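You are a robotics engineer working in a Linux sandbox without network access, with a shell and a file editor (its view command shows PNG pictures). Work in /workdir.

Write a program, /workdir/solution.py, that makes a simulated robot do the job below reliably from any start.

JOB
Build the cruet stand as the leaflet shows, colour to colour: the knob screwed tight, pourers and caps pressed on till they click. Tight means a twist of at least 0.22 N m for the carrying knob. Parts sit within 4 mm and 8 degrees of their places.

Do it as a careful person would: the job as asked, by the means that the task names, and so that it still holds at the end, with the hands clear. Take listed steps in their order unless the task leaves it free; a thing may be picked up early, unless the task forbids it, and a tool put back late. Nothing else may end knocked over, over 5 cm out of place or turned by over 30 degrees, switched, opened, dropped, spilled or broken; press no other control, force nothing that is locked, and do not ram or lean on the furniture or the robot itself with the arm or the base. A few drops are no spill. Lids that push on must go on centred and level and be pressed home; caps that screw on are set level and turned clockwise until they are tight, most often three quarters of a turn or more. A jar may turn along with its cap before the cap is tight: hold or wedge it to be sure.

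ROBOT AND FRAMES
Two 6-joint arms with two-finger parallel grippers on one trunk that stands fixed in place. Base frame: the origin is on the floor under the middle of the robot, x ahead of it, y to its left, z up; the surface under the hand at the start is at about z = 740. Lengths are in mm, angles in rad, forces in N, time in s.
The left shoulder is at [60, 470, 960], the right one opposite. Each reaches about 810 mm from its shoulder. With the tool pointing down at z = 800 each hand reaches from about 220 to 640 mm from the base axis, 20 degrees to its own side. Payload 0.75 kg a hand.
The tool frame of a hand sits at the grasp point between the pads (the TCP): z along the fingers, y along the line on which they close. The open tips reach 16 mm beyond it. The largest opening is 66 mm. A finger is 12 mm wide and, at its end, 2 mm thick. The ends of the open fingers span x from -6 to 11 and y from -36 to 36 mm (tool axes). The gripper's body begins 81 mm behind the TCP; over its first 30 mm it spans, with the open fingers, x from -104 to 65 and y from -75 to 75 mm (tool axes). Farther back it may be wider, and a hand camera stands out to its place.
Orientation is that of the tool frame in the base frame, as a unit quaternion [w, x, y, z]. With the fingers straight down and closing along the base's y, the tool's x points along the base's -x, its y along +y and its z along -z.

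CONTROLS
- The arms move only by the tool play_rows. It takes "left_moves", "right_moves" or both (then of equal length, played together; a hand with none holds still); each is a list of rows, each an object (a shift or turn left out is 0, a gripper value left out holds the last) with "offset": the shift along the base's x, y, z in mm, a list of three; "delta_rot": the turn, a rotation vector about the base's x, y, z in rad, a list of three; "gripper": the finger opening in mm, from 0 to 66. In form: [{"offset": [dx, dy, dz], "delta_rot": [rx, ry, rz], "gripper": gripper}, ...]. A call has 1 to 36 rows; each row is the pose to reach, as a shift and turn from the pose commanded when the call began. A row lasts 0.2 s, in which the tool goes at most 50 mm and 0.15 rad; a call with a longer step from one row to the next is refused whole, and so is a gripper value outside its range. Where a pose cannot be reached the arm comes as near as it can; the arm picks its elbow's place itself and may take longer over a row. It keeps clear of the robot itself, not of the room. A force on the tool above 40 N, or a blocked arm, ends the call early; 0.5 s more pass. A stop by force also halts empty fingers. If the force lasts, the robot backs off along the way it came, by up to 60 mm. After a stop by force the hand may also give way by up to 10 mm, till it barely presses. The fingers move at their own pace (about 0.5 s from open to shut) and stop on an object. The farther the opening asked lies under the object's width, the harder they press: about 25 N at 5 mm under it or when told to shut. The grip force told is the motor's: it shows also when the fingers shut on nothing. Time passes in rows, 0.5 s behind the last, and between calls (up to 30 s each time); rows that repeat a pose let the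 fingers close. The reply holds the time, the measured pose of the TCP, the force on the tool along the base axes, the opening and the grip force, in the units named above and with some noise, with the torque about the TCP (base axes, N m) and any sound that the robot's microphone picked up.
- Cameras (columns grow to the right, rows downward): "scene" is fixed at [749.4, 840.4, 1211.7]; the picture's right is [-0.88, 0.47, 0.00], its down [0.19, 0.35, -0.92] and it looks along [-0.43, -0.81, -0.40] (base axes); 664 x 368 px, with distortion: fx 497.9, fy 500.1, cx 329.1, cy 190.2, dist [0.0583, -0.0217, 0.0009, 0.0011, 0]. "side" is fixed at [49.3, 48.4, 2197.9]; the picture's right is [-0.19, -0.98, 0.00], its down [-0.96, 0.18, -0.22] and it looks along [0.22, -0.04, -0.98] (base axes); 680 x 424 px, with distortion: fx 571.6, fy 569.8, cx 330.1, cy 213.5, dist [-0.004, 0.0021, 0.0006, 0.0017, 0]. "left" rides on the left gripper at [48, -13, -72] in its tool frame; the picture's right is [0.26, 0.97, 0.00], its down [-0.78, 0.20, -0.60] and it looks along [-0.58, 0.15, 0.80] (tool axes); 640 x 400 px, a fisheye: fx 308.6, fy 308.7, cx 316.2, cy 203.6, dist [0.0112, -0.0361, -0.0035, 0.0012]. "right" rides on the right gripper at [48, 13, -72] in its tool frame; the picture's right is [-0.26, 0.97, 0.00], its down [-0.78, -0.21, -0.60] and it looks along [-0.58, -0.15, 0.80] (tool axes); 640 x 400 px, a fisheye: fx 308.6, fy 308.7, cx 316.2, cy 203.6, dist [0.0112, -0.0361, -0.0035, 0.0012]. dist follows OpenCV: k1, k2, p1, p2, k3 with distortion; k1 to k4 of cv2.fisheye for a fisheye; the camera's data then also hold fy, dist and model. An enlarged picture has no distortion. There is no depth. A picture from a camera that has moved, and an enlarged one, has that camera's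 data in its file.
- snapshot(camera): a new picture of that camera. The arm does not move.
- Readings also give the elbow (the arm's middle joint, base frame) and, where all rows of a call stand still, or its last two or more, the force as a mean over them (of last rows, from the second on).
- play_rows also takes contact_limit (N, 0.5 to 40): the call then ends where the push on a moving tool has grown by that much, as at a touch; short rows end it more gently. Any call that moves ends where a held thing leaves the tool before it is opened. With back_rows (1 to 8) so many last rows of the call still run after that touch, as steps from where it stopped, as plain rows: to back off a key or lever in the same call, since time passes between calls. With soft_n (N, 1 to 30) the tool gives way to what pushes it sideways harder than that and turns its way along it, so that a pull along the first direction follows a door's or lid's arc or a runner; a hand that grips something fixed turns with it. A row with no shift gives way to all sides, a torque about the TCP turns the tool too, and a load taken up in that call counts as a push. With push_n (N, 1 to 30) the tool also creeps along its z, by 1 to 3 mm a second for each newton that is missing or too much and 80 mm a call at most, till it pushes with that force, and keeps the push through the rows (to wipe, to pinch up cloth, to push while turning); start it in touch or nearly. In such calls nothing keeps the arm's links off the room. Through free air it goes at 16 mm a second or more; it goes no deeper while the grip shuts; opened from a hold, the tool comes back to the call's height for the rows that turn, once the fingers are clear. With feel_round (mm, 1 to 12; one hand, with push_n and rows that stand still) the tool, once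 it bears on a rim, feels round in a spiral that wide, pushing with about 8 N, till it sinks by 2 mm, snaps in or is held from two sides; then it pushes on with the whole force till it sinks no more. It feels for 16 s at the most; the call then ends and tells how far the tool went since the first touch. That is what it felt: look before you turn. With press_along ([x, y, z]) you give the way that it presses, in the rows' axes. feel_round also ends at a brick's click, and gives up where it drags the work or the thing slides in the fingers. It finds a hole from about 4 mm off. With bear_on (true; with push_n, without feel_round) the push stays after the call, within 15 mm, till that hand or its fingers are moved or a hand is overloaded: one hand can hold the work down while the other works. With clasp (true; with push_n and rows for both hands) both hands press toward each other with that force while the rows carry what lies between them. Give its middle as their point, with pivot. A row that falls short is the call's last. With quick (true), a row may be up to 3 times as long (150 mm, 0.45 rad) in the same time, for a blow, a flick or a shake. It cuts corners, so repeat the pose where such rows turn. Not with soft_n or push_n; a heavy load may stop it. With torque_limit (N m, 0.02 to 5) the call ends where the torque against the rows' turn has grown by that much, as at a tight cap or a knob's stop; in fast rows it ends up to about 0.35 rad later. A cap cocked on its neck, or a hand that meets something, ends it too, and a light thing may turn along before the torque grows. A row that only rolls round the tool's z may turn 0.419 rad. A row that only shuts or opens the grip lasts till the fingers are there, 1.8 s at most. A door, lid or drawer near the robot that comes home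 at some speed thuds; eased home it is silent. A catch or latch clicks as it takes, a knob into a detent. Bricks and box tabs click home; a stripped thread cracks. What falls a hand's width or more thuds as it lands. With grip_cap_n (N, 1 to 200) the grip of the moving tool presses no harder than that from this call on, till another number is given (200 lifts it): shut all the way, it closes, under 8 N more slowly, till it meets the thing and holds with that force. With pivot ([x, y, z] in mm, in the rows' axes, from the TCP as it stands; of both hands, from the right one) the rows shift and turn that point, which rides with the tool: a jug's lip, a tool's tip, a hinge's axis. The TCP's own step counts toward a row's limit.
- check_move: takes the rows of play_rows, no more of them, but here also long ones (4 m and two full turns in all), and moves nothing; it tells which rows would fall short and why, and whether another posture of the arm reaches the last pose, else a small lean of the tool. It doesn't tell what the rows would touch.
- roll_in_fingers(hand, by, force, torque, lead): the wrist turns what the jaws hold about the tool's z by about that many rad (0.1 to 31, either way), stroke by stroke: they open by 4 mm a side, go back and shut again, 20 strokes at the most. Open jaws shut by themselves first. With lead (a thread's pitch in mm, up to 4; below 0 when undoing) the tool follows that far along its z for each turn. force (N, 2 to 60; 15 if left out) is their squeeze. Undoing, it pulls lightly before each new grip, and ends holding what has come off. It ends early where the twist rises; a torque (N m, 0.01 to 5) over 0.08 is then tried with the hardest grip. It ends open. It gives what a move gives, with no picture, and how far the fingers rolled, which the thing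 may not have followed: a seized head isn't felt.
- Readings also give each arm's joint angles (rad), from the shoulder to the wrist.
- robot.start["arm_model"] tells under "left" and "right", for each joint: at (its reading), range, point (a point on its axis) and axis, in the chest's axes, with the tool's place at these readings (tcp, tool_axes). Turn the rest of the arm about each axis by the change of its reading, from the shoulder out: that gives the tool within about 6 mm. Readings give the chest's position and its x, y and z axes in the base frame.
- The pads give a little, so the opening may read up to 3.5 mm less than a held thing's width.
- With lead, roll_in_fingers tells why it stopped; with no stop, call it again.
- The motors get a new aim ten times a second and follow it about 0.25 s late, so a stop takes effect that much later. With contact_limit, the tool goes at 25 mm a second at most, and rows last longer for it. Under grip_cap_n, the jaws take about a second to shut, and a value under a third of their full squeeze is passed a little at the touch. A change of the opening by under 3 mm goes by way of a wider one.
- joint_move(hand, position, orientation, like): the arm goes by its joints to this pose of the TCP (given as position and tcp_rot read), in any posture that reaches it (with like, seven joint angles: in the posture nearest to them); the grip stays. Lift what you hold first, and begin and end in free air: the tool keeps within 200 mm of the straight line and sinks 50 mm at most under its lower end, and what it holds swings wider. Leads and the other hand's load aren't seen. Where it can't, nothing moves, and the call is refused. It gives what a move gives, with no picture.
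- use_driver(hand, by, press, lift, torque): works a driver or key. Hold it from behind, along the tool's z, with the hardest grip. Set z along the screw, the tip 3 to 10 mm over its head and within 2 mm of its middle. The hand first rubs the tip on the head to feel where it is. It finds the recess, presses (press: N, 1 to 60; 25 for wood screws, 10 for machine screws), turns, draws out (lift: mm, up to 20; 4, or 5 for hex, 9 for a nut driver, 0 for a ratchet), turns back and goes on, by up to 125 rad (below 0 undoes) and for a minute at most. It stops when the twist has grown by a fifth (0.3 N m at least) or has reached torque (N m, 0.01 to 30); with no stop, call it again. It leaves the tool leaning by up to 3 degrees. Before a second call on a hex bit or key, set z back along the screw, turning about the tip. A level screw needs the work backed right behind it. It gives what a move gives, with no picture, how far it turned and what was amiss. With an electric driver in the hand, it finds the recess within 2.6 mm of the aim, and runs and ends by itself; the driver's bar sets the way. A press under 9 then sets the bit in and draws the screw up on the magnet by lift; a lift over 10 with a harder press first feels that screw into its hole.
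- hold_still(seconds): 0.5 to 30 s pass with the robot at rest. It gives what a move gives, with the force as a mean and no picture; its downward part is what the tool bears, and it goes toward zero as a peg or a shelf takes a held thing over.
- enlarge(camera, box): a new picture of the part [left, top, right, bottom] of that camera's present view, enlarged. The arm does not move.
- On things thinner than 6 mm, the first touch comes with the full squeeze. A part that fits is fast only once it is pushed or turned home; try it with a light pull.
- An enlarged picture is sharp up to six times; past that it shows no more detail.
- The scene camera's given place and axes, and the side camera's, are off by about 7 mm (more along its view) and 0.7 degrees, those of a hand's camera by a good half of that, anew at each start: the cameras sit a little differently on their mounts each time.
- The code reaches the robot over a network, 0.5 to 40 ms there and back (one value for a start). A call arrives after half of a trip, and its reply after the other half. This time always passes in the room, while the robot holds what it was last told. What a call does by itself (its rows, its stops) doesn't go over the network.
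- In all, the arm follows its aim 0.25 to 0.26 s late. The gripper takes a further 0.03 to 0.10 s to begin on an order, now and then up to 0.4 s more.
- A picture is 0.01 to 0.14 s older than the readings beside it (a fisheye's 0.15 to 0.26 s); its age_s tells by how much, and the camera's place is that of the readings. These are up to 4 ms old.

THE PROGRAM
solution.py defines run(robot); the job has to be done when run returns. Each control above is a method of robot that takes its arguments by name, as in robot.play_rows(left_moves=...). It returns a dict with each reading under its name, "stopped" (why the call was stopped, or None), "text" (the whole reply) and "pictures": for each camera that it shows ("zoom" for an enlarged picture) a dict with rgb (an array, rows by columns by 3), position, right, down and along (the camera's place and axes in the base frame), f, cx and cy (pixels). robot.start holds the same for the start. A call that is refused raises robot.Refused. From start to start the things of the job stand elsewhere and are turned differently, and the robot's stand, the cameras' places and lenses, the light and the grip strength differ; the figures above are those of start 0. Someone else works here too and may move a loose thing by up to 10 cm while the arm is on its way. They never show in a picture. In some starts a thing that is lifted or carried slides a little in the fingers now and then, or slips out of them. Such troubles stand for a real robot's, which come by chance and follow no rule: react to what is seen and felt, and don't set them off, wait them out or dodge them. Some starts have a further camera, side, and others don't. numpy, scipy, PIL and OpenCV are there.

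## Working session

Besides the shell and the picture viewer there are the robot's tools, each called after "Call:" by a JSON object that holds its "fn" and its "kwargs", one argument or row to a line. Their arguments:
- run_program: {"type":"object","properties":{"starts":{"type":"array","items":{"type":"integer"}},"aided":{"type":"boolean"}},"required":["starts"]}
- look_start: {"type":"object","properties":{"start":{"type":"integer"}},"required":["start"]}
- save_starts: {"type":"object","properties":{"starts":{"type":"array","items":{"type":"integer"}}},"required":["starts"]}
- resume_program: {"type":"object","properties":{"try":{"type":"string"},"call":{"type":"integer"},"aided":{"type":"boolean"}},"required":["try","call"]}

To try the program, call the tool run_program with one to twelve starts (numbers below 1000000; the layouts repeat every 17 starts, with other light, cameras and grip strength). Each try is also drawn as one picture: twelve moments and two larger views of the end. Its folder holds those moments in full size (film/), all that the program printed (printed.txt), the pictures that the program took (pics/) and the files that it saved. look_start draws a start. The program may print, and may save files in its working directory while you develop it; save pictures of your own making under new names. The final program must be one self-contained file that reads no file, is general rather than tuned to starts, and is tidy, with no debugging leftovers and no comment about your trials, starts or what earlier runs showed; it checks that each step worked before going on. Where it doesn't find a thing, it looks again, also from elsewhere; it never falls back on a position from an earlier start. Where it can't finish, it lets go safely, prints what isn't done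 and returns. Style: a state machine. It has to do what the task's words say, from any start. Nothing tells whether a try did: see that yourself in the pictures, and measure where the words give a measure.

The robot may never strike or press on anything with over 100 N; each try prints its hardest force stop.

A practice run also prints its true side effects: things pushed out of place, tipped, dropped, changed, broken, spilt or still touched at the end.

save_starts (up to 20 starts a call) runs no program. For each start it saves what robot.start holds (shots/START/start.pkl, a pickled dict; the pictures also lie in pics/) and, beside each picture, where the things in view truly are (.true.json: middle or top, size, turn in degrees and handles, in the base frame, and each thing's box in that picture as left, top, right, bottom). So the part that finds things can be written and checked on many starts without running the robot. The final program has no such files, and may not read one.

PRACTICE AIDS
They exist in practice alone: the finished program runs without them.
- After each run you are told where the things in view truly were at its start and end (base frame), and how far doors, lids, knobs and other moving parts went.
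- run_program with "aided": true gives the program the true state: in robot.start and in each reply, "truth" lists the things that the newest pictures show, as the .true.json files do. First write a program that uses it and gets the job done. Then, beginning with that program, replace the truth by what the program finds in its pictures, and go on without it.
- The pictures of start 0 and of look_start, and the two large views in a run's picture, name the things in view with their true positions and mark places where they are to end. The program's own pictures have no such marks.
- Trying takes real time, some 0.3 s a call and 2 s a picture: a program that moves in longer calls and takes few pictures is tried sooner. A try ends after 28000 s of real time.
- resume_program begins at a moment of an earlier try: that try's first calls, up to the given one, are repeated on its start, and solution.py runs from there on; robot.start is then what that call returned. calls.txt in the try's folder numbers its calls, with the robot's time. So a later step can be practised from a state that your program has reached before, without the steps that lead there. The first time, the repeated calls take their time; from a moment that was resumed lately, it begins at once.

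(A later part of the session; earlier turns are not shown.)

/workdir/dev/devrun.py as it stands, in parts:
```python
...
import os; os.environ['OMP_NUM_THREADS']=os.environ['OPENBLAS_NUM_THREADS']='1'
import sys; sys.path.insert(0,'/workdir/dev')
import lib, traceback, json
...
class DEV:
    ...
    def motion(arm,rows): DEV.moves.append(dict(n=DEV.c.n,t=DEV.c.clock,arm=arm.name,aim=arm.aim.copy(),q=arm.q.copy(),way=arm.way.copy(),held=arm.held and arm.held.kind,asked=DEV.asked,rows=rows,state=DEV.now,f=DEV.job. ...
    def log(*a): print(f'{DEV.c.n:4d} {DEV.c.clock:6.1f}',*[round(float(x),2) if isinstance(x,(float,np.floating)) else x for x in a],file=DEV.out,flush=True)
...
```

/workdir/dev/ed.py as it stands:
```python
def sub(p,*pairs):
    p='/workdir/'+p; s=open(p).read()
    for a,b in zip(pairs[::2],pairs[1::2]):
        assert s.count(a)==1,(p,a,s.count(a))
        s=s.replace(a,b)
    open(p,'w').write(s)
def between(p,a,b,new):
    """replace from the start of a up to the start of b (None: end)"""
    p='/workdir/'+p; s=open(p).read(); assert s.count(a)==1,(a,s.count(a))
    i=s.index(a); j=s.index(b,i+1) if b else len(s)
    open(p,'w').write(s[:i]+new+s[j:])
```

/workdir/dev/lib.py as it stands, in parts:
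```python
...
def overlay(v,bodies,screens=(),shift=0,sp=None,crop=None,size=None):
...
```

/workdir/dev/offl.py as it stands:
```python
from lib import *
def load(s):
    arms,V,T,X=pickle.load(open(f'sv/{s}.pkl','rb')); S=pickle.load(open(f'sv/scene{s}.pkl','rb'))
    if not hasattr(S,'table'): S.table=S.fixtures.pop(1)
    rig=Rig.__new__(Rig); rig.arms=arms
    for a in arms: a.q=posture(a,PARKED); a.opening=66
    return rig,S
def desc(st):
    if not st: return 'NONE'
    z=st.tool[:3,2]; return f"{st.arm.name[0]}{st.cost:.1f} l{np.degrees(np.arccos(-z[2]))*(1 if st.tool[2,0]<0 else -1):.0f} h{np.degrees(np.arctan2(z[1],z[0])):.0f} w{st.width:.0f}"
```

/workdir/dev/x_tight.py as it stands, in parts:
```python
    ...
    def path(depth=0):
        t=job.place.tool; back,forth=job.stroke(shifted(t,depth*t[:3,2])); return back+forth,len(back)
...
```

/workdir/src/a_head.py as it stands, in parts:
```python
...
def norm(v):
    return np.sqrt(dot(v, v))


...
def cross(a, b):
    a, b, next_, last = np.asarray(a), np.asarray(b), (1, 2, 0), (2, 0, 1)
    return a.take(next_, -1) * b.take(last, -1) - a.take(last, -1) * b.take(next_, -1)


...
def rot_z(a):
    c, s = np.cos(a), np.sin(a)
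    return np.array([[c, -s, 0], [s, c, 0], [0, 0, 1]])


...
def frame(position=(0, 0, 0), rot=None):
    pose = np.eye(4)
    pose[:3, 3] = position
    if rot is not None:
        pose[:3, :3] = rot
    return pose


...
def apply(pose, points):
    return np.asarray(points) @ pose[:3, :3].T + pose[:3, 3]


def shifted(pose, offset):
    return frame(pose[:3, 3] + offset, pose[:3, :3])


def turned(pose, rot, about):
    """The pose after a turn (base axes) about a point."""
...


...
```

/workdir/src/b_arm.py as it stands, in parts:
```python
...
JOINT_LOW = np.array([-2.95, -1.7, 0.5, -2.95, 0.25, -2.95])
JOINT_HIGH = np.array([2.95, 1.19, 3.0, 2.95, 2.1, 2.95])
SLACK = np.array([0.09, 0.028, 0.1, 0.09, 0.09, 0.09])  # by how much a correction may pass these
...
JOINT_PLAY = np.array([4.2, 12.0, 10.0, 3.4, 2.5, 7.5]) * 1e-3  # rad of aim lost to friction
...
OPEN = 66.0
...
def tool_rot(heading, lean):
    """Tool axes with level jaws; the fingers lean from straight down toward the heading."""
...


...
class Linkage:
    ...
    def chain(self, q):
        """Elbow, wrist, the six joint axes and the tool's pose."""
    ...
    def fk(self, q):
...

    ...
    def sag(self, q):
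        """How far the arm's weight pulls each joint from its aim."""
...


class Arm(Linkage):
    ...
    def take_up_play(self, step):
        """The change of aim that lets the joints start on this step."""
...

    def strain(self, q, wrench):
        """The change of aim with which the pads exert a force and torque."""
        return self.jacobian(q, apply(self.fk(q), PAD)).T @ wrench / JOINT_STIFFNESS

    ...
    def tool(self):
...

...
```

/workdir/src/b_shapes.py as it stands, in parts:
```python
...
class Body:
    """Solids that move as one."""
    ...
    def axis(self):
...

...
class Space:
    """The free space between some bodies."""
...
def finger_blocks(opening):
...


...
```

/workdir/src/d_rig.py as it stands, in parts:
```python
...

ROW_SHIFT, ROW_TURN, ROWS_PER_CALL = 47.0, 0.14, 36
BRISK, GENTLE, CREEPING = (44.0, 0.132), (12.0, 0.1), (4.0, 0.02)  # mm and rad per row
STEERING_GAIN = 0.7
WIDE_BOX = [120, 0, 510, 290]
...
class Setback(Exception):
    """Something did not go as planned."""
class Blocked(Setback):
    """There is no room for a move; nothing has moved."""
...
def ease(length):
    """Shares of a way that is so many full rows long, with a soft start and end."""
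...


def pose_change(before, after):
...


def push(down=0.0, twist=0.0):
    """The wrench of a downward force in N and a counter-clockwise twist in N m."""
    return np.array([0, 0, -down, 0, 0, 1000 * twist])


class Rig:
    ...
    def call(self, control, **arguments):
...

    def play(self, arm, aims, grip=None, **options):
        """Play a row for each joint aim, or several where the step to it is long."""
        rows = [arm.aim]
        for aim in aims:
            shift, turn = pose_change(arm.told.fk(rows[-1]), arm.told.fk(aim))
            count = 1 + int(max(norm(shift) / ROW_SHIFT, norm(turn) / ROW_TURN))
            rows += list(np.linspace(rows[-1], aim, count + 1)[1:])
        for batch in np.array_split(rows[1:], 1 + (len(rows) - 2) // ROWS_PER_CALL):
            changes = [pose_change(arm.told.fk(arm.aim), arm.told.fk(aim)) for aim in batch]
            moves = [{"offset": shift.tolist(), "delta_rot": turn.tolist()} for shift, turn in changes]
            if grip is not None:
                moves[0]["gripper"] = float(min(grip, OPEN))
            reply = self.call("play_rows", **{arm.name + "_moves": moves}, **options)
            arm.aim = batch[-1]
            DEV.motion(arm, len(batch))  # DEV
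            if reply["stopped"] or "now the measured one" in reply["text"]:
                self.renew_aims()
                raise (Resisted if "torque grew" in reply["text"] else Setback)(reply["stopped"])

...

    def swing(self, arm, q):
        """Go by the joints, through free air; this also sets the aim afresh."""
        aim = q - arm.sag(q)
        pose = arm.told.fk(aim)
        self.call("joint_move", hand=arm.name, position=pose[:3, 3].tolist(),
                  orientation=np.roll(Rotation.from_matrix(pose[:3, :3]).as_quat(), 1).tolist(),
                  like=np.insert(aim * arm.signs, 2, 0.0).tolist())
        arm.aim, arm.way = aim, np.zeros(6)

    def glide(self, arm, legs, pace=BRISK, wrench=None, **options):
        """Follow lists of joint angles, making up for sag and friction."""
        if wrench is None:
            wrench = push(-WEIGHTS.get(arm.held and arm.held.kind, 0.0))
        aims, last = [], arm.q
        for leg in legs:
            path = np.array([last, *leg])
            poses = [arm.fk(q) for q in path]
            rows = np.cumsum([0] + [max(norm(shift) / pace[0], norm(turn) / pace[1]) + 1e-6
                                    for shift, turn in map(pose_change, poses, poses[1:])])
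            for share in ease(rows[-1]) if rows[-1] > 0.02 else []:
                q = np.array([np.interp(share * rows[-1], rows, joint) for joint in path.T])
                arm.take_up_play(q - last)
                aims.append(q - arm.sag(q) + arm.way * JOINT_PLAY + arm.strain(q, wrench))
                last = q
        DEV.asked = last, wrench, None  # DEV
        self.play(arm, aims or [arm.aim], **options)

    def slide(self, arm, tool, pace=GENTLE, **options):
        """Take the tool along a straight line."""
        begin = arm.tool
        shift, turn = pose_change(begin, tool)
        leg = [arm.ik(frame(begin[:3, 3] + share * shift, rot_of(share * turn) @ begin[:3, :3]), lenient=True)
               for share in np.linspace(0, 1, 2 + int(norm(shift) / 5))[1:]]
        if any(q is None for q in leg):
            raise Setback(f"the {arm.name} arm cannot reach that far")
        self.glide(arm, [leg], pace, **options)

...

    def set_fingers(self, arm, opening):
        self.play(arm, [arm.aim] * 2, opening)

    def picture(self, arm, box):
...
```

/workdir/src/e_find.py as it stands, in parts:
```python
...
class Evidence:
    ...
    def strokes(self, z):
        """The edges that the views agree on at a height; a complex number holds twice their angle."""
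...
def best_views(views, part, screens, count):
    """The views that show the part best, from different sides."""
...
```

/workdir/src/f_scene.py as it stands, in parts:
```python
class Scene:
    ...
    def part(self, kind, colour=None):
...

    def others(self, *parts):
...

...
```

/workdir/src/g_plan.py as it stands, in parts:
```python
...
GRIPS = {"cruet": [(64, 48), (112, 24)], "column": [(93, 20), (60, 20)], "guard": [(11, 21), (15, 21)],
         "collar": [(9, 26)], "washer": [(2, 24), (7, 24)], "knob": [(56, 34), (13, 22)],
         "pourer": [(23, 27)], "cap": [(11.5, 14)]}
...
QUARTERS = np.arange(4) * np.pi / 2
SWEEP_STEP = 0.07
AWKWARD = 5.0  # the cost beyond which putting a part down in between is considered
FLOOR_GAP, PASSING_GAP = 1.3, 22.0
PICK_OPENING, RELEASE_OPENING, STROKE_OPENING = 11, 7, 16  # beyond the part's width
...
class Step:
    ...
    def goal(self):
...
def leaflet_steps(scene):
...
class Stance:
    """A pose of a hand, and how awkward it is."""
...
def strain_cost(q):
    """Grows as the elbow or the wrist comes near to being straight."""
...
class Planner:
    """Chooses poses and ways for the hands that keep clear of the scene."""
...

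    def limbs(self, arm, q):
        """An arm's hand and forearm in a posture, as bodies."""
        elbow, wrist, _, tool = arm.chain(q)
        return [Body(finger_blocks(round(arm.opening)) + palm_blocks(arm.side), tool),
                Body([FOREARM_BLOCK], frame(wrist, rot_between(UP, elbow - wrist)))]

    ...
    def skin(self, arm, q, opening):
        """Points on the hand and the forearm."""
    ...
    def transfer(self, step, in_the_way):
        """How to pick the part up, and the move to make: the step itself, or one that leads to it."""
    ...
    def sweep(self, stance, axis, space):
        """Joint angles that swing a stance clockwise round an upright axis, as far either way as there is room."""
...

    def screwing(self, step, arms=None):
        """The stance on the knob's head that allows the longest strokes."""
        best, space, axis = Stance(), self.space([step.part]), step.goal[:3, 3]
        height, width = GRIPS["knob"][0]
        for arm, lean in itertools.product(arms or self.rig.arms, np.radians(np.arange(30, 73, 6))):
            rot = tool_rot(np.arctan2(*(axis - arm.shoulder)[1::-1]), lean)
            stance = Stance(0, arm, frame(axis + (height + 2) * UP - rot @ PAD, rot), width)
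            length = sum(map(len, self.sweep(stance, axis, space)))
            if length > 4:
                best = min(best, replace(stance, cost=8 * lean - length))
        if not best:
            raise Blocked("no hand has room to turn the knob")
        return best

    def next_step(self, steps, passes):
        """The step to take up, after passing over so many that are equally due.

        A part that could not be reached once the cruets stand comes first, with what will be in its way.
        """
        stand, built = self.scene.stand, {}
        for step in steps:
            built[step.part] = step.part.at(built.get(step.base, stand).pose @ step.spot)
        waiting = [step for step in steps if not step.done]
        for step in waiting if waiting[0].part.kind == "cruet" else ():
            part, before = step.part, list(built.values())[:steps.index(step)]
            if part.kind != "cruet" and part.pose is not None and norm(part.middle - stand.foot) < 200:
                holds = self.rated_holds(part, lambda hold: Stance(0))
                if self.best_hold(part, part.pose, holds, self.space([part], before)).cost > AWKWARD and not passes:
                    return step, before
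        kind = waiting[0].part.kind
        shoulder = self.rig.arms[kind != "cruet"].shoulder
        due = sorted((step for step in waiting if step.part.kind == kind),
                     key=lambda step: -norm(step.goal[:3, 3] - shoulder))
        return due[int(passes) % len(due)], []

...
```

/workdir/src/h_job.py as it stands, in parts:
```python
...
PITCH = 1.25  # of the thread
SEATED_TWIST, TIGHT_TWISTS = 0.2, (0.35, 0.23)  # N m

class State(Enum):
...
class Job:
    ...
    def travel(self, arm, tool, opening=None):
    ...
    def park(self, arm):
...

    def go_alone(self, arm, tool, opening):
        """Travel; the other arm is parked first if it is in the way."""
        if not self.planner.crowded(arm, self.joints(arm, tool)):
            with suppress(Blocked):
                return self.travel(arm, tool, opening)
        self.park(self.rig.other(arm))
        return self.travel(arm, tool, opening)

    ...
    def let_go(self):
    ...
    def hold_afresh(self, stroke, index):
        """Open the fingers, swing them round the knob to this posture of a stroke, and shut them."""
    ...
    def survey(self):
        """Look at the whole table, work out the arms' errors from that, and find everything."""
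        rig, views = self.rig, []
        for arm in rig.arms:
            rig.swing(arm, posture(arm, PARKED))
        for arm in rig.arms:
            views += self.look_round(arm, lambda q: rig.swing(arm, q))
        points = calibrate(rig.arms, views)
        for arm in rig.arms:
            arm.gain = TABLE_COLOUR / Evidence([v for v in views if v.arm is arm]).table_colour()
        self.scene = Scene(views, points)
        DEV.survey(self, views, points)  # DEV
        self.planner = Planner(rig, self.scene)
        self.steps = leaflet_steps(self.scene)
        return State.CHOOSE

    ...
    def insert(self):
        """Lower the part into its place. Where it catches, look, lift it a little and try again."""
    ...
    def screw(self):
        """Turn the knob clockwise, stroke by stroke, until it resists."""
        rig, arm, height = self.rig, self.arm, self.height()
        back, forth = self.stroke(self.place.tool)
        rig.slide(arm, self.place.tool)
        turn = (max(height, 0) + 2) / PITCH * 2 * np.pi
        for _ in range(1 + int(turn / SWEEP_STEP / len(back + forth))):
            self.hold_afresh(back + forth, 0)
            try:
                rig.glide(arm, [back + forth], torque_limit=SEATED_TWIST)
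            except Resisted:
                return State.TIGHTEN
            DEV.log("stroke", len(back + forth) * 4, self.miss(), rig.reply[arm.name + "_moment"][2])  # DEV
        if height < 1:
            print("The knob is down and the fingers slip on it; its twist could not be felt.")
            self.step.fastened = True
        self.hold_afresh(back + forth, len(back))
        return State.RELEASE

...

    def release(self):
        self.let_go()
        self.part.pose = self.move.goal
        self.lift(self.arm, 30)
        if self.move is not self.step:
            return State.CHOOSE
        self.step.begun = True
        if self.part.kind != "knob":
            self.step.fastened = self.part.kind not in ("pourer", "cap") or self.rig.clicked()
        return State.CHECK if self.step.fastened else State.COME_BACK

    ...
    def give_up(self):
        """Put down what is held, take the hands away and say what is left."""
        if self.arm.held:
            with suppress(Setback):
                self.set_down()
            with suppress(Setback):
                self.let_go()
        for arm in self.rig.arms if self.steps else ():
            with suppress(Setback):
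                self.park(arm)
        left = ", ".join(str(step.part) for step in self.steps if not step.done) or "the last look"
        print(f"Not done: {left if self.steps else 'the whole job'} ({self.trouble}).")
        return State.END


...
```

```bash
cd /workdir; cat > /tmp/e1.py <<'EOF'
import sys; sys.path.insert(0,'/workdir/dev')
from ed import *
sub('src/d_rig.py','''ROW_SHIFT, ROW_TURN, ROWS_PER_CALL = 47.0, 0.14, 36
BRISK, GENTLE, CREEPING = (44.0, 0.132), (12.0, 0.1), (4.0, 0.02)  # mm and rad per row
''','''ROWS_PER_CALL = 36
# Paces: the tool's shift, the tool's turn and any joint's turn in one row.
FASTEST, BRISK, GENTLE = (47.0, 0.14, 0.25), (44.0, 0.132, 0.22), (12.0, 0.1, 0.15)
MOST_LAG = 0.4  # of a joint behind its aim
''','''def push(''','''def rows_between(linkage, before, after, pace):
    """How many rows the step between two postures takes at this pace."""
    shift, turn = pose_change(linkage.fk(before), linkage.fk(after))
    return max(np.divide([norm(shift), norm(turn), abs(after - before).max()], pace))


def push(''')
between('src/d_rig.py','    def play(self, arm, aims','    def swing(','''    def send(self, aims, grip=None, **options):
        """Play one call of rows; aims gives a list of joint aims for each arm that is to move."""
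        for arm, own in aims.items():
            changes = [pose_change(arm.told.fk(arm.aim), arm.told.fk(aim)) for aim in own]
            moves = [{"offset": shift.tolist(), "delta_rot": turn.tolist()} for shift, turn in changes]
            if grip is not None:
                moves[0]["gripper"] = float(min(grip, OPEN))
            options[arm.name + "_moves"] = moves
        reply = self.call("play_rows", **options)
        for arm, own in aims.items():
            arm.aim = own[-1]
            DEV.motion(arm, len(own))  # DEV
        lag = max(abs(arm.q - arm.aim).max() for arm in aims)
        if reply["stopped"] or "now the measured one" in reply["text"] or lag > MOST_LAG:
            self.renew_aims()
            raise (Resisted if "torque grew" in reply["text"] else Setback)(reply["stopped"] or "an arm fell short")
        return reply

    def play(self, arm, aims, grip=None, **options):
        """Play a row for each joint aim, or several where the step to it is long."""
        rows = [arm.aim]
        for aim in aims:
            steps = np.array([rows[-1], aim])
            while max(rows_between(arm.told, *pair, FASTEST) for pair in zip(steps, steps[1:])) > 1:
                steps = np.linspace(rows[-1], aim, len(steps) + 1)
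            rows += list(steps[1:])
        for batch in np.array_split(rows[1:], 1 + (len(rows) - 2) // ROWS_PER_CALL):
            self.send({arm: batch}, grip, **options)

    def renew_aims(self):
        """After a stop the arms' aims are unknown; tell both to stay where they are, within their ranges."""
        for arm in self.arms:
            arm.aim, arm.way = arm.q, np.zeros(6)
            with suppress(Blocked):
                self.swing(arm, arm.q.clip(JOINT_LOW - SLACK, JOINT_HIGH + SLACK))

''')
between('src/d_rig.py','''            poses = [arm.fk(q) for q in path]''','''        DEV.asked = last, wrench''','''            rows = np.cumsum([0] + [rows_between(arm, *pair, pace) + 1e-6 for pair in zip(path, path[1:])])
            for share in ease(rows[-1]) if rows[-1] > 0.02 else []:
                q = np.array([np.interp(share * rows[-1], rows, joint) for joint in path.T])
                aims.append(arm.aim_for(last, q) + arm.strain(q, wrench))
                last = q
''')
sub('src/d_rig.py','''    def slide(self''','''    def twist(self, strokes, axis):
        """The arms go through their strokes together. Returns the twist that they then feel round an upright axis."""
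        aims = {arm: [arm.aim_for(*pair) for pair in zip([arm.q, *stroke], [*stroke, stroke[-1]])]
                for arm, stroke in strokes.items()}
        reply = self.send(aims)
        DEV.log("twist", *[(k, reply[k]) for k in reply if "moment" in k or "force" in k or "opening" in k])  # DEV
        return sum(reply[arm.name + "_moment"][2] + cross(arm.tool[:3, 3] - axis, reply[arm.name + "_force"])[2] / 1000
                   for arm in strokes)

    def slide(self''','''    def set_fingers(self, arm, opening):
        self.play(arm, [arm.aim] * 2, opening)
''','''    def set_fingers(self, opening, *arms):
        self.send({arm: [arm.aim] * 2 for arm in arms}, opening)
''')
sub('src/b_arm.py','''    def strain(self''','''    def aim_for(self, last, q):
        """The aim that takes the joints from one posture to the next, in spite of sag and friction."""
        self.take_up_play(q - last)
        return q - self.sag(q) + self.way * JOINT_PLAY

    def strain(self''')
EOF
python /tmp/e1.py; cat dev/ed.py; grep -n "set_fingers\|CREEPING" src/*.py; sed -n '/def glide/,/def slide/p' src/d_rig.py; cd dev; cat p1.py; export OMP_NUM_THREADS=1 OPENBLAS_NUM_THREADS=1; time (seq 170 186 | xargs -P 2 -n 1 python p1.py 2>&1 | cut -c1-900 > /tmp/p1.txt); head -c 2500 /tmp/p1.txt
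```

```text
def sub(p,*pairs):
    p='/workdir/'+p; s=open(p).read()
    for a,b in zip(pairs[::2],pairs[1::2]):
        assert s.count(a)==1,(p,a,s.count(a))
        s=s.replace(a,b)
    open(p,'w').write(s)
def between(p,a,b,new):
    """replace from the start of a up to the start of b (None: end)"""
    p='/workdir/'+p; s=open(p).read(); assert s.count(a)==1,(a,s.count(a))
    i=s.index(a); j=s.index(b,i+1) if b else len(s)
    open(p,'w').write(s[:i]+new+s[j:])
src/d_rig.py:175:    def set_fingers(self, opening, *arms):
src/h_job.py:110:        self.rig.set_fingers(self.arm, max(self.pick.width, self.arm.opening) + RELEASE_OPENING)
src/h_job.py:156:        self.rig.set_fingers(arm, 0)
src/h_job.py:176:            self.rig.set_fingers(arm, self.pick.width + STROKE_OPENING)
src/h_job.py:485:                self.rig.glide(self.arm, [(back + forth)[first:first + 6]], CREEPING, torque_limit=twist)
src/h_job.py:574:            self.rig.set_fingers(arm, self.pick.width + RELEASE_OPENING)
    def glide(self, arm, legs, pace=BRISK, wrench=None, **options):
        """Follow lists of joint angles, making up for sag and friction."""
        if wrench is None:
            wrench = push(-WEIGHTS.get(arm.held and arm.held.kind, 0.0))
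        aims, last = [], arm.q
        for leg in legs:
            path = np.array([last, *leg])
            rows = np.cumsum([0] + [rows_between(arm, *pair, pace) + 1e-6 for pair in zip(path, path[1:])])
            for share in ease(rows[-1]) if rows[-1] > 0.02 else []:
                q = np.array([np.interp(share * rows[-1], rows, joint) for joint in path.T])
                aims.append(arm.aim_for(last, q) + arm.strain(q, wrench))
                last = q
        DEV.asked = last, wrench, None  # DEV
        self.play(arm, aims or [arm.aim], **options)

    def twist(self, strokes, axis):
        """The arms go through their strokes together. Returns the twist that they then feel round an upright axis."""
        aims = {arm: [arm.aim_for(*pair) for pair in zip([arm.q, *stroke], [*stroke, stroke[-1]])]
                for arm, stroke in strokes.items()}
        reply = self.send(aims)
        DEV.log("twist", *[(k, reply[k]) for k in reply if "moment" in k or "force" in k or "opening" in k])  # DEV
        return sum(reply[arm.name + "_moment"][2] + cross(arm.tool[:3, 3] - axis, reply[arm.name + "_force"])[2] / 1000
                   for arm in strokes)

    def slide(self, arm, tool, pace=GENTLE, **options):
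from offl import *
for s in map(int,sys.argv[1:]):
    rig,S=load(s); P=Planner(rig,S); steps=leaflet_steps(S); t=time.time(); out=[]
    for i,a in ((0,0),(9,1),(13,1)): steps[i:i+4]=sorted(steps[i:i+4],key=lambda st:-norm(apply(S.stand.pose,[*SEAT_SPOTS[st.part.colour],0])-rig.arms[a].shoulder))
    for st in steps:
        m=f'{st.part.kind[:4]}{(st.part.colour or " ")[0]}'
        for k in range(3 if st.part.pose is not None else 0):
            t0=time.time()
            try: b,mv=P.transfer(st,[])
            except Setback as e: out.append(m+' FAIL'); break
            m+=' '+desc(b)
            if mv is st:
                if k or b.cost>2: out.append(m)
                break
            m+=f' -> {mv.goal[:3,3].round()} {mv.goal[:3,2].round(1)} ({time.time()-t0:.0f}s)'; st.part.pose=mv.goal
        else: out.append(m+' LOOP')
        st.part.pose=st.goal
    print(s%17,f'{time.time()-t:.0f}s',' | '.join(out),flush=True)
1 47s coll  l3.4 l48 h29 w26 | pourb r0.8 l42 h-178 w27 -> [340.  50. 740.] [0. 0. 1.] (2s) l0.8 l30 h20 w27 | capb r3.7 l60 h111 w14
0 56s coll  l3.2 l30 h-154 w26 | capb r2.1 l-45 h-178 w14 | capy r2.1 l-15 h-147 w14 | capr FAIL
3 46s coll  l2.7 l-45 h-100 w26 | capb r3.8 l48 h84 w14 | capr r2.2 l10 h72 w14
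2 57s cruer l0.9 l30 h-1 w48 -> [313. 350. 764.] [0. 1. 0.] (8s) l0.7 l-48 h-90 w48 | coll  l3.3 l54 h-78 w26 | capr r2.5 l-30 h67 w14 | capy r2.1 l-45 h66 w14
5 40s coll  l3.3 l36 h83 w26 | capb r3.2 l-12 h178 w14 | capy r2.2 l-15 h176 w14
4 54s capg r4.0 l-11 h-87 w14 | capy r2.3 l-15 h-178 w14
6 46s coll  l3.3 l42 h-115 w26 | poury r3.4 l33 h128 w27 | capr r2.1 l-45 h-42 w14
7 58s coll  l3.3 l48 h-168 w26 | capb r2.2 l-45 h-58 w14 | capg r3.8 l21 h-103 w14 -> [ 448. -200.  754.] [-1.  0.  0.] (5s) r3.4 l-36 h-0 w14
8 49s coll  l3.5 l30 h91 w26 | capg r3.6 l9 h99 w14
9 45s coll  l3.4 l54 h-167 w26 | pourg r0.8 l30 h93 w27 -> [394. -75. 740.] [0. 0. 1.] (2s) l0.8 l30 h-40 w27 | capb r2.9 l54 h-51 w14
10 45s cruer l1.0 l40 h7 w48 -> [396.  85. 764.] [-0.7 -0.7  0. ] (5s) l0.8 l-31 h28 w48 | coll  l2.6 l-60 h42 w26 | capb r2.1 l-45 h129 w14 | capg r2.5 l-30 h59 w14
11 49s coll  l3.2 l20 h-165 w26 | capb r2.4 l-30 h-59 w14
12 40s coll  FAIL | capy r3.5 l-44 h-76 w14
13 58s coll  FAIL | capb r2.5 l-30 h62 w14 | capy r2.1 l-15 h-179 w14 | capr r2.1 l10 h69 w14
14 64s coll  l3.3 l54 h-111 w26 | capr r3.5 l36 h108 w14 | capb r2.8 l-4 h151 w14 | capy r3.7 l-11 h50 w14
15 63s cruer l0.8 l30 h-9 w48 -> [350. -40. 764.] [-0.7 -0.7  0. ] (8s) r0.8 l-12 h-14 w48 | coll  l3.3 l36 h120 w26 | capb r2.3 l54 h-70 w14 | capr r3.4 l-38 h-95 w14
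16 75s coll  l3.4 l36 h95 w26 | capg r2.5 l-45 h177 w14 | capb r3.4 l51 h-128 w14 | capr r2.1 l-15 h-120 w14
real	7m49.423s
user	14m3.818s
sys	0m2.424s
```

```bash
cd /workdir; cat > /tmp/e2.py <<'EOF'
import sys; sys.path.insert(0,'/workdir/dev')
from ed import *
sub('src/h_job.py','self.rig.set_fingers(self.arm, max(self.pick.width, self.arm.opening) + RELEASE_OPENING)','self.rig.set_fingers(max(self.pick.width, self.arm.opening) + RELEASE_OPENING, self.arm)',
'self.rig.set_fingers(arm, 0)','self.rig.set_fingers(0, arm)',
'self.rig.set_fingers(arm, self.pick.width + STROKE_OPENING)','self.rig.set_fingers(self.pick.width + STROKE_OPENING, arm)',
'self.rig.set_fingers(arm, self.pick.width + RELEASE_OPENING)','self.rig.set_fingers(self.pick.width + RELEASE_OPENING, arm)',
'SEATED_TWIST, TIGHT_TWISTS = 0.2, (0.35, 0.23)  # N m','SEATED_TWIST, TIGHT_TWIST, AMPLE_TWIST = 0.2, 0.22, 0.34  # N m',
'''    def go_alone(self''','''    def park_both(self):
        for arm in sorted(self.rig.arms, key=lambda arm: -arm.tool[2, 3]):
            self.park(arm)

    def go_alone(self''',
'''        for arm in rig.arms:
            self.park(arm)
        for arm in rig.arms:
            if not arm.held:''','''        self.park_both()
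        for arm in rig.arms:
            if not arm.held:''',
'''        for arm in self.rig.arms if self.steps else ():
            with suppress(Setback):
                self.park(arm)
''','''        if self.steps:
            with suppress(Setback):
                self.park_both()
''')
between('src/h_job.py','''        if height < 1:
            print("The knob is down''','    def release(self','''        if height < 1.5:
            return State.TIGHTEN
        self.hold_afresh(back + forth, len(back))
        return State.RELEASE

    def tighten(self):
        """One hand may slip before the knob is tight, so both twist it, until they feel that it is."""
        rig, axis, opening = self.rig, self.step.goal[:3, 3], self.pick.width + STROKE_OPENING
        self.let_go()
        self.park_both()
        strokes, twists = self.planner.twisting(self.step), []
        for arm, stroke in strokes.items():
            DEV.log("twister", DEV.desc(Stance(0, arm, arm.fk(stroke[0]))))  # DEV
            self.travel(arm, shifted(arm.fk(stroke[0]), 60 * UP), opening)
            rig.slide(arm, arm.fk(stroke[0]))
        backward = {arm: stroke[::-1] for arm, stroke in strokes.items()}
        friction = rig.twist(strokes, axis)
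        while len(twists) < 4 and max(twists, default=0) < AMPLE_TWIST:
            rig.twist(backward, axis)
            try:
                rig.set_fingers(0, *strokes)
                twists.append(rig.twist(strokes, axis) - friction)
            finally:
                rig.set_fingers(opening, *strokes)
            DEV.log("twists", friction, np.round(twists, 2).tolist())  # DEV
        self.park_both()
        if max(twists) < TIGHT_TWIST:
            raise Setback("the knob is not tight yet")
        self.step.fastened = True
        return State.COME_BACK

''')
between('src/g_plan.py','    def screwing(self','    def next_step(self','''    def on_knob(self, arm, axis, height, lean):
        """A stance with the pads so high above the knob's place, and the wrist straight in plan."""
        rot = tool_rot(np.arctan2(*(axis - arm.shoulder)[1::-1]), lean)
        return Stance(0, arm, frame(axis + height * UP - rot @ PAD, rot), GRIPS["knob"][0][1])

    def screwing(self, step, arms=None):
        """The stance on the knob's head that allows the longest strokes."""
        best, space, axis = Stance(), self.space([step.part]), step.goal[:3, 3]
        for arm, lean in itertools.product(arms or self.rig.arms, np.radians(np.arange(30, 73, 6))):
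            stance = self.on_knob(arm, axis, KNOB_HEAD, lean)
            length = sum(map(len, self.sweep(stance, axis, space)))
            if length > 4:
                best = min(best, replace(stance, cost=8 * lean - length))
        if not best:
            raise Blocked("no hand has room to turn the knob")
        return best

    def twisting(self, step):
        """Short strokes for a hand on the knob's foot and one on its head; for that one alone if room is lacking."""
        def strokes(arm, height, leans):
            for lean in np.radians(leans):
                postures = sum(self.sweep(self.on_knob(arm, axis, height, lean), axis, space), [])
                for first in range(1, len(postures) - 5, 3):
                    stroke = postures[first:first + 5]
                    if arm.ik(shifted(arm.fk(stroke[0]), 80 * UP)) is not None:
                        yield strain_cost(stroke[2]), arm, stroke

        space, axis = self.space([step.part]), step.goal[:3, 3]
        feet, heads = [[stroke for arm in self.rig.arms for stroke in strokes(arm, height, leans)]
                       for height, leans in ((KNOB_FOOT, (54, 66, 78)), (KNOB_HEAD, (36, 48, 60)))]
        if not heads:
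            raise Blocked("no hand has room to twist the knob")
        best, best_gap = [min(heads, key=lambda head: head[0])], 15
        pairs = [(foot, head) for foot in feet for head in heads if foot[1] is not head[1]]
        for foot, head in sorted(pairs, key=lambda pair: pair[0][0] + pair[1][0]):
            lower = Space(self.limbs(foot[1], foot[2][2], 50))
            gap = lower.gap(self.skin(head[1], head[2][2], 50), 30)
            if gap > best_gap + 1:
                best, best_gap = (foot, head), gap
        return {arm: stroke for _, arm, stroke in best}

''')
sub('src/g_plan.py','''    def limbs(self, arm, q):
        """An arm's hand and forearm in a posture, as bodies."""
        elbow, wrist, _, tool = arm.chain(q)
        return [Body(finger_blocks(round(arm.opening))''','''    def limbs(self, arm, q, opening=None):
        """An arm's hand and forearm in a posture, as bodies."""
        elbow, wrist, _, tool = arm.chain(q)
        return [Body(finger_blocks(round(opening or arm.opening))''',
'''SWEEP_STEP = 0.07
''','''SWEEP_STEP = 0.07
KNOB_HEAD, KNOB_FOOT = 58, 15  # the heights above its place at which the knob is turned
''','"knob": [(56, 34), (13, 22)]','"knob": [(56, 34)]')
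EOF
python /tmp/e2.py; cd dev; cat > p4.py <<'EOF'
from offl import *
for s in map(int,sys.argv[1:]):
    rig,S=load(s); P=Planner(rig,S); steps=leaflet_steps(S)
    kn=steps[8].part; kz=kn.axis[2]
    for st in steps[:8]: st.part.pose=st.goal
    b,mv=P.transfer(steps[8],[])
    kn.pose=steps[8].goal
    t=time.time(); st=P.twisting(steps[8]); t=time.time()-t
    it=list(st.items())
    g=[Space(P.limbs(it[0][0],it[0][1][k],50)).gap(P.skin(it[1][0],it[1][1][k],50),45) for k in (0,4)] if len(it)>1 else None
    print(s%17,S.stand.foot.round(),'pick',round(kz,1),desc(b),mv is steps[8],'|',[desc(Stance(strain_cost(q[2]),a,a.fk(q[2]))) for a,q in it],np.round(g),f'{t:.1f}s',flush=True)
EOF
export OMP_NUM_THREADS=1 OPENBLAS_NUM_THREADS=1; time (seq 170 186 | xargs -P 2 -n 9 python p4.py 2>&1)
```

```text
AttributeError: 'NoneType' object has no attribute 'rint'

The above exception was the direct cause of the following exception:

Traceback (most recent call last):
  File "/workdir/dev/p4.py", line 11, in <module>
    print(s%17,S.stand.foot.round(),'pick',round(kz,1),desc(b),mv is steps[8],'|',[desc(Stance(strain_cost(q[2]),a,a.fk(q[2]))) for a,q in it],np.round(g),f'{t:.1f}s',flush=True)
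                                                                                                                                               ~~~~~~~~^^^
TypeError: loop of ufunc does not support argument 0 of type NoneType which has no callable rint method
AttributeError: 'NoneType' object has no attribute 'rint'

The above exception was the direct cause of the following exception:

Traceback (most recent call last):
  File "/workdir/dev/p4.py", line 11, in <module>
    print(s%17,S.stand.foot.round(),'pick',round(kz,1),desc(b),mv is steps[8],'|',[desc(Stance(strain_cost(q[2]),a,a.fk(q[2]))) for a,q in it],np.round(g),f'{t:.1f}s',flush=True)
                                                                                                                                               ~~~~~~~~^^^
TypeError: loop of ufunc does not support argument 0 of type NoneType which has no callable rint method
real	0m2.996s
user	0m4.389s
sys	0m0.274s
```

```bash
cd /workdir/dev; sed -i 's/np.round(g)/g and np.round(g)/' p4.py; export OMP_NUM_THREADS=1 OPENBLAS_NUM_THREADS=1; (seq 170 186 | xargs -P 2 -n 9 python p4.py 2>&1); cat > /tmp/q.py <<'EOF'
from offl import *
for s in (170,179,173):
    rig,S=load(s); P=Planner(rig,S); steps=leaflet_steps(S)
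    for st in steps[:9]: st.part.pose=st.goal
    axis=steps[8].goal[:3,3]; space=P.space([steps[8].part]); print(s,axis)
    for a in rig.arms:
        for h in (15,58):
            o=[]
            for l in range(30,100,6):
                st=P.on_knob(a,axis,h,np.radians(l)); q=a.ik(st.tool)
                o.append(f"{l}:{'-' if q is None else round(space.gap(P.skin(a,q,50),30))}/{sum(map(len,P.sweep(st,axis,space)))}")
            print(a.name,h,*o)
EOF
PYTHONPATH=. python /tmp/q.py
```

```text
9 [507.  41. 740.] pick 1.0 l0.8 l36 h80 w34 True | ['l0.2 l36 h-42 w0'] None 0.5s
0 [435.  29. 740.] pick 1.0 l0.8 l36 h-157 w34 True | ['l0.2 l36 h-52 w0'] None 0.2s
10 [516. -13. 740.] pick 1.0 l0.8 l42 h-155 w34 True | ['r0.3 l36 h47 w0'] None 0.1s
1 [515.  22. 740.] pick 1.0 l0.8 l42 h109 w34 True | ['l0.3 l36 h-38 w0'] None 0.1s
11 [443.  -9. 740.] pick 1.0 l0.8 l36 h-143 w34 True | ['r0.2 l36 h48 w0'] None 0.1s
2 [452. -52. 740.] pick 1.0 l1.1 l48 h-64 w34 True | ['r0.2 l36 h45 w0'] None 0.1s
12 [499. -72. 740.] pick 1.0 l0.8 l48 h-155 w34 True | ['r0.2 l36 h44 w0'] None 0.1s
3 [462.  -0. 739.] pick 1.0 l0.8 l36 h-90 w34 True | ['r0.2 l36 h52 w0'] None 0.1s
13 [429.  33. 740.] pick 1.0 l0.8 l36 h90 w34 True | ['l0.2 l36 h-48 w0'] None 0.1s
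4 [472. -22. 739.] pick 1.0 l0.8 l42 h179 w34 True | ['r0.3 l36 h41 w0'] None 0.1s
5 [500.  -6. 740.] pick 1.0 l0.8 l42 h-88 w34 True | ['l0.3 l36 h-45 w0'] None 0.1s
14 [445. -66. 739.] pick 1.0 l0.9 l42 h3 w34 True | ['r0.2 l36 h40 w0'] None 0.1s
6 [490.  25. 739.] pick 1.0 l0.8 l36 h-149 w34 True | ['l0.2 l36 h-44 w0'] None 0.1s
15 [507.  13. 740.] pick 1.0 l0.8 l42 h-117 w34 True | ['l0.3 l36 h-44 w0'] None 0.1s
7 [457. -26. 739.] pick 1.0 l0.8 l42 h-128 w34 True | ['r0.2 l36 h50 w0'] None 0.1s
16 [477.  -1. 739.] pick 1.0 l0.8 l42 h-143 w34 True | ['l0.2 l36 h-50 w0'] None 0.1s
8 [475. -15. 740.] pick 1.0 r1.0 l54 h71 w34 True | ['r0.2 l36 h50 w0'] None 0.1sTraceback (most recent call last):
  File "/tmp/q.py", line 1, in <module>
    from offl import *
  File "/workdir/dev/offl.py", line 1, in <module>
    from lib import *
  File "/workdir/dev/lib.py", line 4, in <module>
    exec(compile(_src,'/tmp/lib_%d.py'%os.getpid(),'exec'))
    ~~~~^^^^^^^^^^^^^^^^^^^^^^^^^^^^^^^^^^^^^^^^^^^^^^^^^^^
  File "/tmp/lib_6273.py", line 10, in <module>
    import cv2
ModuleNotFoundError: No module named 'cv2'
```

```bash
cd /workdir/dev; cp /tmp/q.py q.py; python q.py
```

```text
170 [435.55  29.04 890.77]
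left 15 30:14/44 36:14/44 42:14/44 48:-/0 54:-/0 60:-/0 66:-/0 72:-/0 78:-/0 84:-/0 90:-/0 96:-/0
left 58 30:30/40 36:30/42 42:30/42 48:30/42 54:-/0 60:-/0 66:-/0 72:-/0 78:-/0 84:-/0 90:-/0 96:-/0
right 15 30:14/32 36:14/34 42:14/34 48:-/0 54:-/0 60:-/0 66:-/0 72:-/0 78:-/0 84:-/0 90:-/0 96:-/0
right 58 30:30/28 36:30/30 42:30/32 48:30/34 54:-/0 60:-/0 66:-/0 72:-/0 78:-/0 84:-/0 90:-/0 96:-/0
179 [507.66  41.15 890.62]
left 15 30:14/32 36:14/34 42:14/36 48:14/36 54:-/0 60:-/0 66:-/0 72:-/0 78:-/0 84:-/0 90:-/0 96:-/0
left 58 30:30/30 36:30/32 42:30/34 48:30/34 54:-/0 60:-/0 66:-/0 72:-/0 78:-/0 84:-/0 90:-/0 96:-/0
right 15 30:14/10 36:14/18 42:14/22 48:14/24 54:14/26 60:-/0 66:-/0 72:-/0 78:-/0 84:-/0 90:-/0 96:-/0
right 58 30:-/0 36:30/14 42:30/20 48:30/22 54:30/26 60:-/0 66:-/0 72:-/0 78:-/0 84:-/0 90:-/0 96:-/0
173 [461.76  -0.41 890.41]
left 15 30:14/32 36:14/34 42:14/36 48:-/0 54:-/0 60:-/0 66:-/0 72:-/0 78:-/0 84:-/0 90:-/0 96:-/0
left 58 30:30/30 36:30/32 42:30/34 48:30/34 54:-/0 60:-/0 66:-/0 72:-/0 78:-/0 84:-/0 90:-/0 96:-/0
right 15 30:14/34 36:14/34 42:14/36 48:-/0 54:-/0 60:-/0 66:-/0 72:-/0 78:-/0 84:-/0 90:-/0 96:-/0
right 58 30:30/30 36:30/32 42:30/34 48:30/36 54:-/0 60:-/0 66:-/0 72:-/0 78:-/0 84:-/0 90:-/0 96:-/0
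```

```bash
cd /workdir; cat > /tmp/e2.py <<'EOF'
import sys; sys.path.insert(0,'/workdir/dev')
from ed import *
between('src/g_plan.py','''            for lean in np.radians(leans):
                postures = sum''','''        space, axis = self.space([step.part]), step.goal[:3, 3]
        feet''','''            for lean, swing in itertools.product(np.radians(leans), np.arange(-1.2, 1.3, 0.3)):
                stance = self.on_knob(arm, axis, height, lean)
                stroke = [arm.ik(turned(stance.tool, rot_z(swing - k * SWEEP_STEP), axis)) for k in range(-2, 3)]
                if all(q is not None for q in stroke):
                    shaft, points = self.shaft(arm, stroke[0], (30, 60, 90)), self.skin(arm, stroke[2], opening)
                    if len(shaft) == 4 and space.gap(points, 10) == 10:
                        yield max(map(strain_cost, stroke + shaft)), arm, stroke

        opening = GRIPS["knob"][0][1] + STROKE_OPENING
''')
sub('src/g_plan.py','foot[2][2], 50)','foot[2][2], opening)','head[2][2], 50)','head[2][2], opening)','(54, 66, 78)','(52, 60, 70)')
EOF
python /tmp/e2.py; cd dev;export OMP_NUM_THREADS=1 OPENBLAS_NUM_THREADS=1; (seq 170 186 | xargs -P 2 -n 9 python p4.py 2>&1) | sed 's/pick.*|//'; cat > q.py <<'EOF'
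from offl import *
ims=[]
for s in (182,183,174):
    rig,S=load(s); arms,V,T,X=pickle.load(open(f'sv/{s}.pkl','rb')); c=S.part('collar'); P=Planner(rig,S)
    t=[t for t in (T.values() if isinstance(T,dict) else T) if 'collar' in t['name']]
    print(s%17,c.middle,c.axis,c.match,t)
    print([(str(p),round(p.gap(apply(c.pose,c.skin)))) for p in S.others(c) if p.gap(apply(c.pose,c.skin))<45])
    for v in best_views(V,c,S.others(c),3): ims.append(overlay(v,[c],crop=(c.middle,45),size=300))
cv2.imwrite('a.png',np.vstack([np.hstack(ims[i:i+3]) for i in (0,3,6)]))
EOF
python q.py
```

```text
9 [507.  41. 740.]  ['r0.4 l70 h83 w0', 'l0.4 l48 h-95 w0'] [17. 17.] 1.0s
0 [435.  29. 740.]  ['l0.2 l36 h-50 w0'] None 2.0s
10 [516. -13. 740.]  ['r0.4 l70 h97 w0', 'l0.4 l48 h-81 w0'] [17. 17.] 0.7s
1 [515.  22. 740.]  ['r0.4 l70 h82 w0', 'l0.4 l48 h-96 w0'] [17. 17.] 0.6s
11 [443.  -9. 740.]  ['r0.2 l36 h50 w0'] None 1.7s
2 [452. -52. 740.]  ['l0.4 l70 h-105 w0', 'r0.3 l36 h81 w0'] [16. 16.] 1.4s
12 [499. -72. 740.]  ['l0.4 l70 h-85 w0', 'r0.3 l48 h94 w0'] [17. 17.] 0.6s
3 [462.  -0. 739.]  ['r0.4 l70 h101 w0', 'l0.3 l36 h-84 w0'] [17. 17.] 1.4s
13 [429.  33. 740.]  ['l0.2 l36 h-50 w0'] None 1.9s
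4 [472. -22. 739.]  ['r0.4 l70 h99 w0', 'l0.3 l48 h-84 w0'] [17. 17.] 1.1s
5 [500.  -6. 740.]  ['r0.4 l70 h98 w0', 'l0.3 l48 h-82 w0'] [17. 17.] 0.9s
14 [445. -66. 739.]  ['l0.4 l70 h-89 w0', 'r0.3 l36 h98 w0'] [16. 16.] 1.4s
15 [507.  13. 740.]  ['r0.4 l70 h82 w0', 'l0.4 l48 h-97 w0'] [17. 17.] 0.8s
6 [490.  25. 739.]  ['r0.4 l70 h83 w0', 'l0.3 l48 h-98 w0'] [17. 17.] 1.1s
16 [477.  -1. 739.]  ['r0.4 l70 h100 w0', 'l0.3 l48 h-83 w0'] [17. 17.] 1.3s
7 [457. -26. 739.]  ['l0.4 l70 h-103 w0', 'r0.3 l36 h82 w0'] [16. 16.] 1.5s
8 [475. -15. 740.]  ['r0.4 l70 h99 w0', 'l0.3 l48 h-84 w0'] [17. 17.] 1.0s
12 [443.26  61.37 752.06] [ 0.    0.53 -0.85] 0.7270880674418062 [{'name': 'beech collar', 'centre': [444.0, 60.0, 752.0], 'size': [26.0, 26.0, 12.0], 'yaw': -160.0, 'tilt': 32, 'foot_top_z': [738.0, 766.0]}]
[('stand', 36), ('blue cruet', 43)]
13 [626.11 389.03 751.73] [-0.56 -0.01 -0.83] 0.8466777149406557 [{'name': 'beech collar', 'centre': [626.0, 386.0, 752.0], 'size': [26.0, 26.0, 12.0], 'yaw': 57.0, 'tilt': 33, 'foot_top_z': [737.0, 767.0]}]
[('red cruet', 42)]
4 [345.98 384.75 749.79] [0.01 0.39 0.92] 0.845676939824128 [{'name': 'beech collar', 'centre': [354.0, 384.0, 751.0], 'size': [26.0, 26.0, 12.0], 'yaw': -38.0, 'tilt': 23, 'foot_top_z': [738.0, 763.0]}]
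[]
```

View /workdir/dev/a.png

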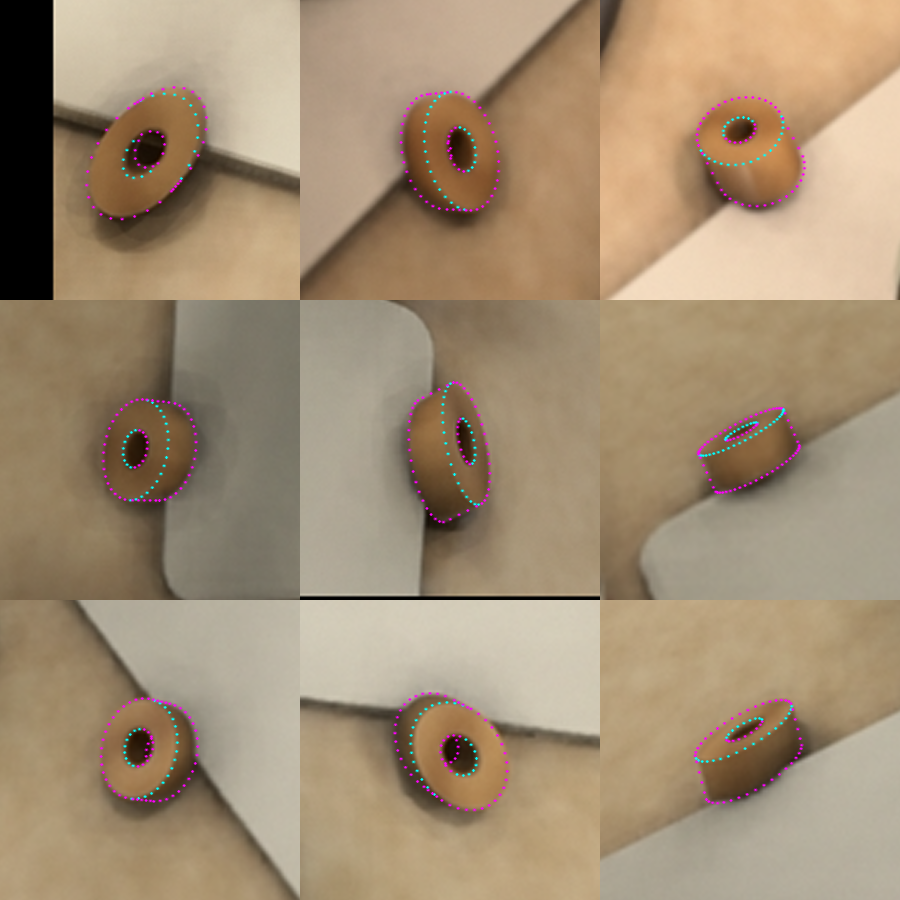

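```bash
cd /workdir; cat > /tmp/e2.py <<'EOF'
import sys; sys.path.insert(0,'/workdir/dev')
from ed import *
between('src/g_plan.py','''        best, best_gap = [min(heads''','''    def next_step''','''        pairs = [(foot, head) for foot in feet for head in heads if foot[1] is not head[1]]
        for (_, lower, low), (_, upper, high) in sorted(pairs, key=lambda pair: pair[0][0] + pair[1][0]):
            gaps = [Space([Body(limb.pieces[first:], limb.pose) for limb, first in zip(self.limbs(lower, low[2], opening), (skipped, 0))]).gap(self.skin(upper, high[2], opening), 30) for skipped in (0, 2)]
            if gaps[0] > 12 and gaps[1] > 29:
                return {lower: low, upper: high}
        return dict([min(heads, key=lambda head: head[0])[1:]])

''')
EOF
python /tmp/e2.py; cd dev;export OMP_NUM_THREADS=1 OPENBLAS_NUM_THREADS=1; (seq 170 186 | xargs -P 2 -n 9 python p4.py 2>&1) | sed 's/pick.*|//'
```

```text
9 [507.  41. 740.]  ['r0.4 l70 h83 w0', 'l0.3 l36 h-78 w0'] [13. 13.] 0.4s
0 [435.  29. 740.]  ['r0.4 l70 h105 w0', 'l0.3 l36 h-67 w0'] [16. 16.] 0.4s
10 [516. -13. 740.]  ['r0.4 l70 h97 w0', 'l0.4 l60 h-81 w0'] [16. 16.] 0.5s
1 [515.  22. 740.]  ['r0.4 l70 h82 w0', 'l0.4 l60 h-96 w0'] [16. 16.] 0.5s
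11 [443.  -9. 740.]  ['r0.4 l70 h102 w0', 'l0.3 l36 h-69 w0'] [15. 15.] 0.2s
2 [452. -52. 740.]  ['r0.3 l70 h98 w0', 'l0.3 l48 h-70 w0'] [14. 14.] 0.5s
12 [499. -72. 740.]  ['l0.4 l70 h-85 w0', 'r0.3 l48 h76 w0'] [12. 12.] 0.4s
3 [462.  -0. 739.]  ['r0.4 l70 h101 w0', 'l0.3 l36 h-67 w0'] [14. 14.] 0.2s
13 [429.  33. 740.]  ['r0.4 l70 h105 w0', 'l0.3 l36 h-67 w0'] [16. 16.] 0.6s
4 [472. -22. 739.]  ['r0.4 l70 h99 w0', 'l0.3 l48 h-84 w0'] [17. 17.] 0.5s
5 [500.  -6. 740.]  ['r0.4 l70 h98 w0', 'l0.3 l48 h-64 w0'] [12. 12.] 0.3s
14 [445. -66. 739.]  ['r0.3 l70 h98 w0', 'l0.3 l48 h-71 w0'] [14. 14.] 0.3s
6 [490.  25. 739.]  ['l0.4 l70 h-98 w0', 'r0.4 l48 h66 w0'] [13. 13.] 0.2s
15 [507.  13. 740.]  ['r0.4 l70 h82 w0', 'l0.3 l48 h-80 w0'] [12. 12.] 0.4s
7 [457. -26. 739.]  ['r0.4 l70 h100 w0', 'l0.3 l36 h-68 w0'] [15. 15.] 0.3s
16 [477.  -1. 739.]  ['r0.4 l70 h100 w0', 'l0.3 l36 h-66 w0'] [14. 14.] 0.3s
8 [475. -15. 740.]  ['r0.4 l70 h99 w0', 'l0.3 l36 h-67 w0'] [14. 14.] 0.3s
```

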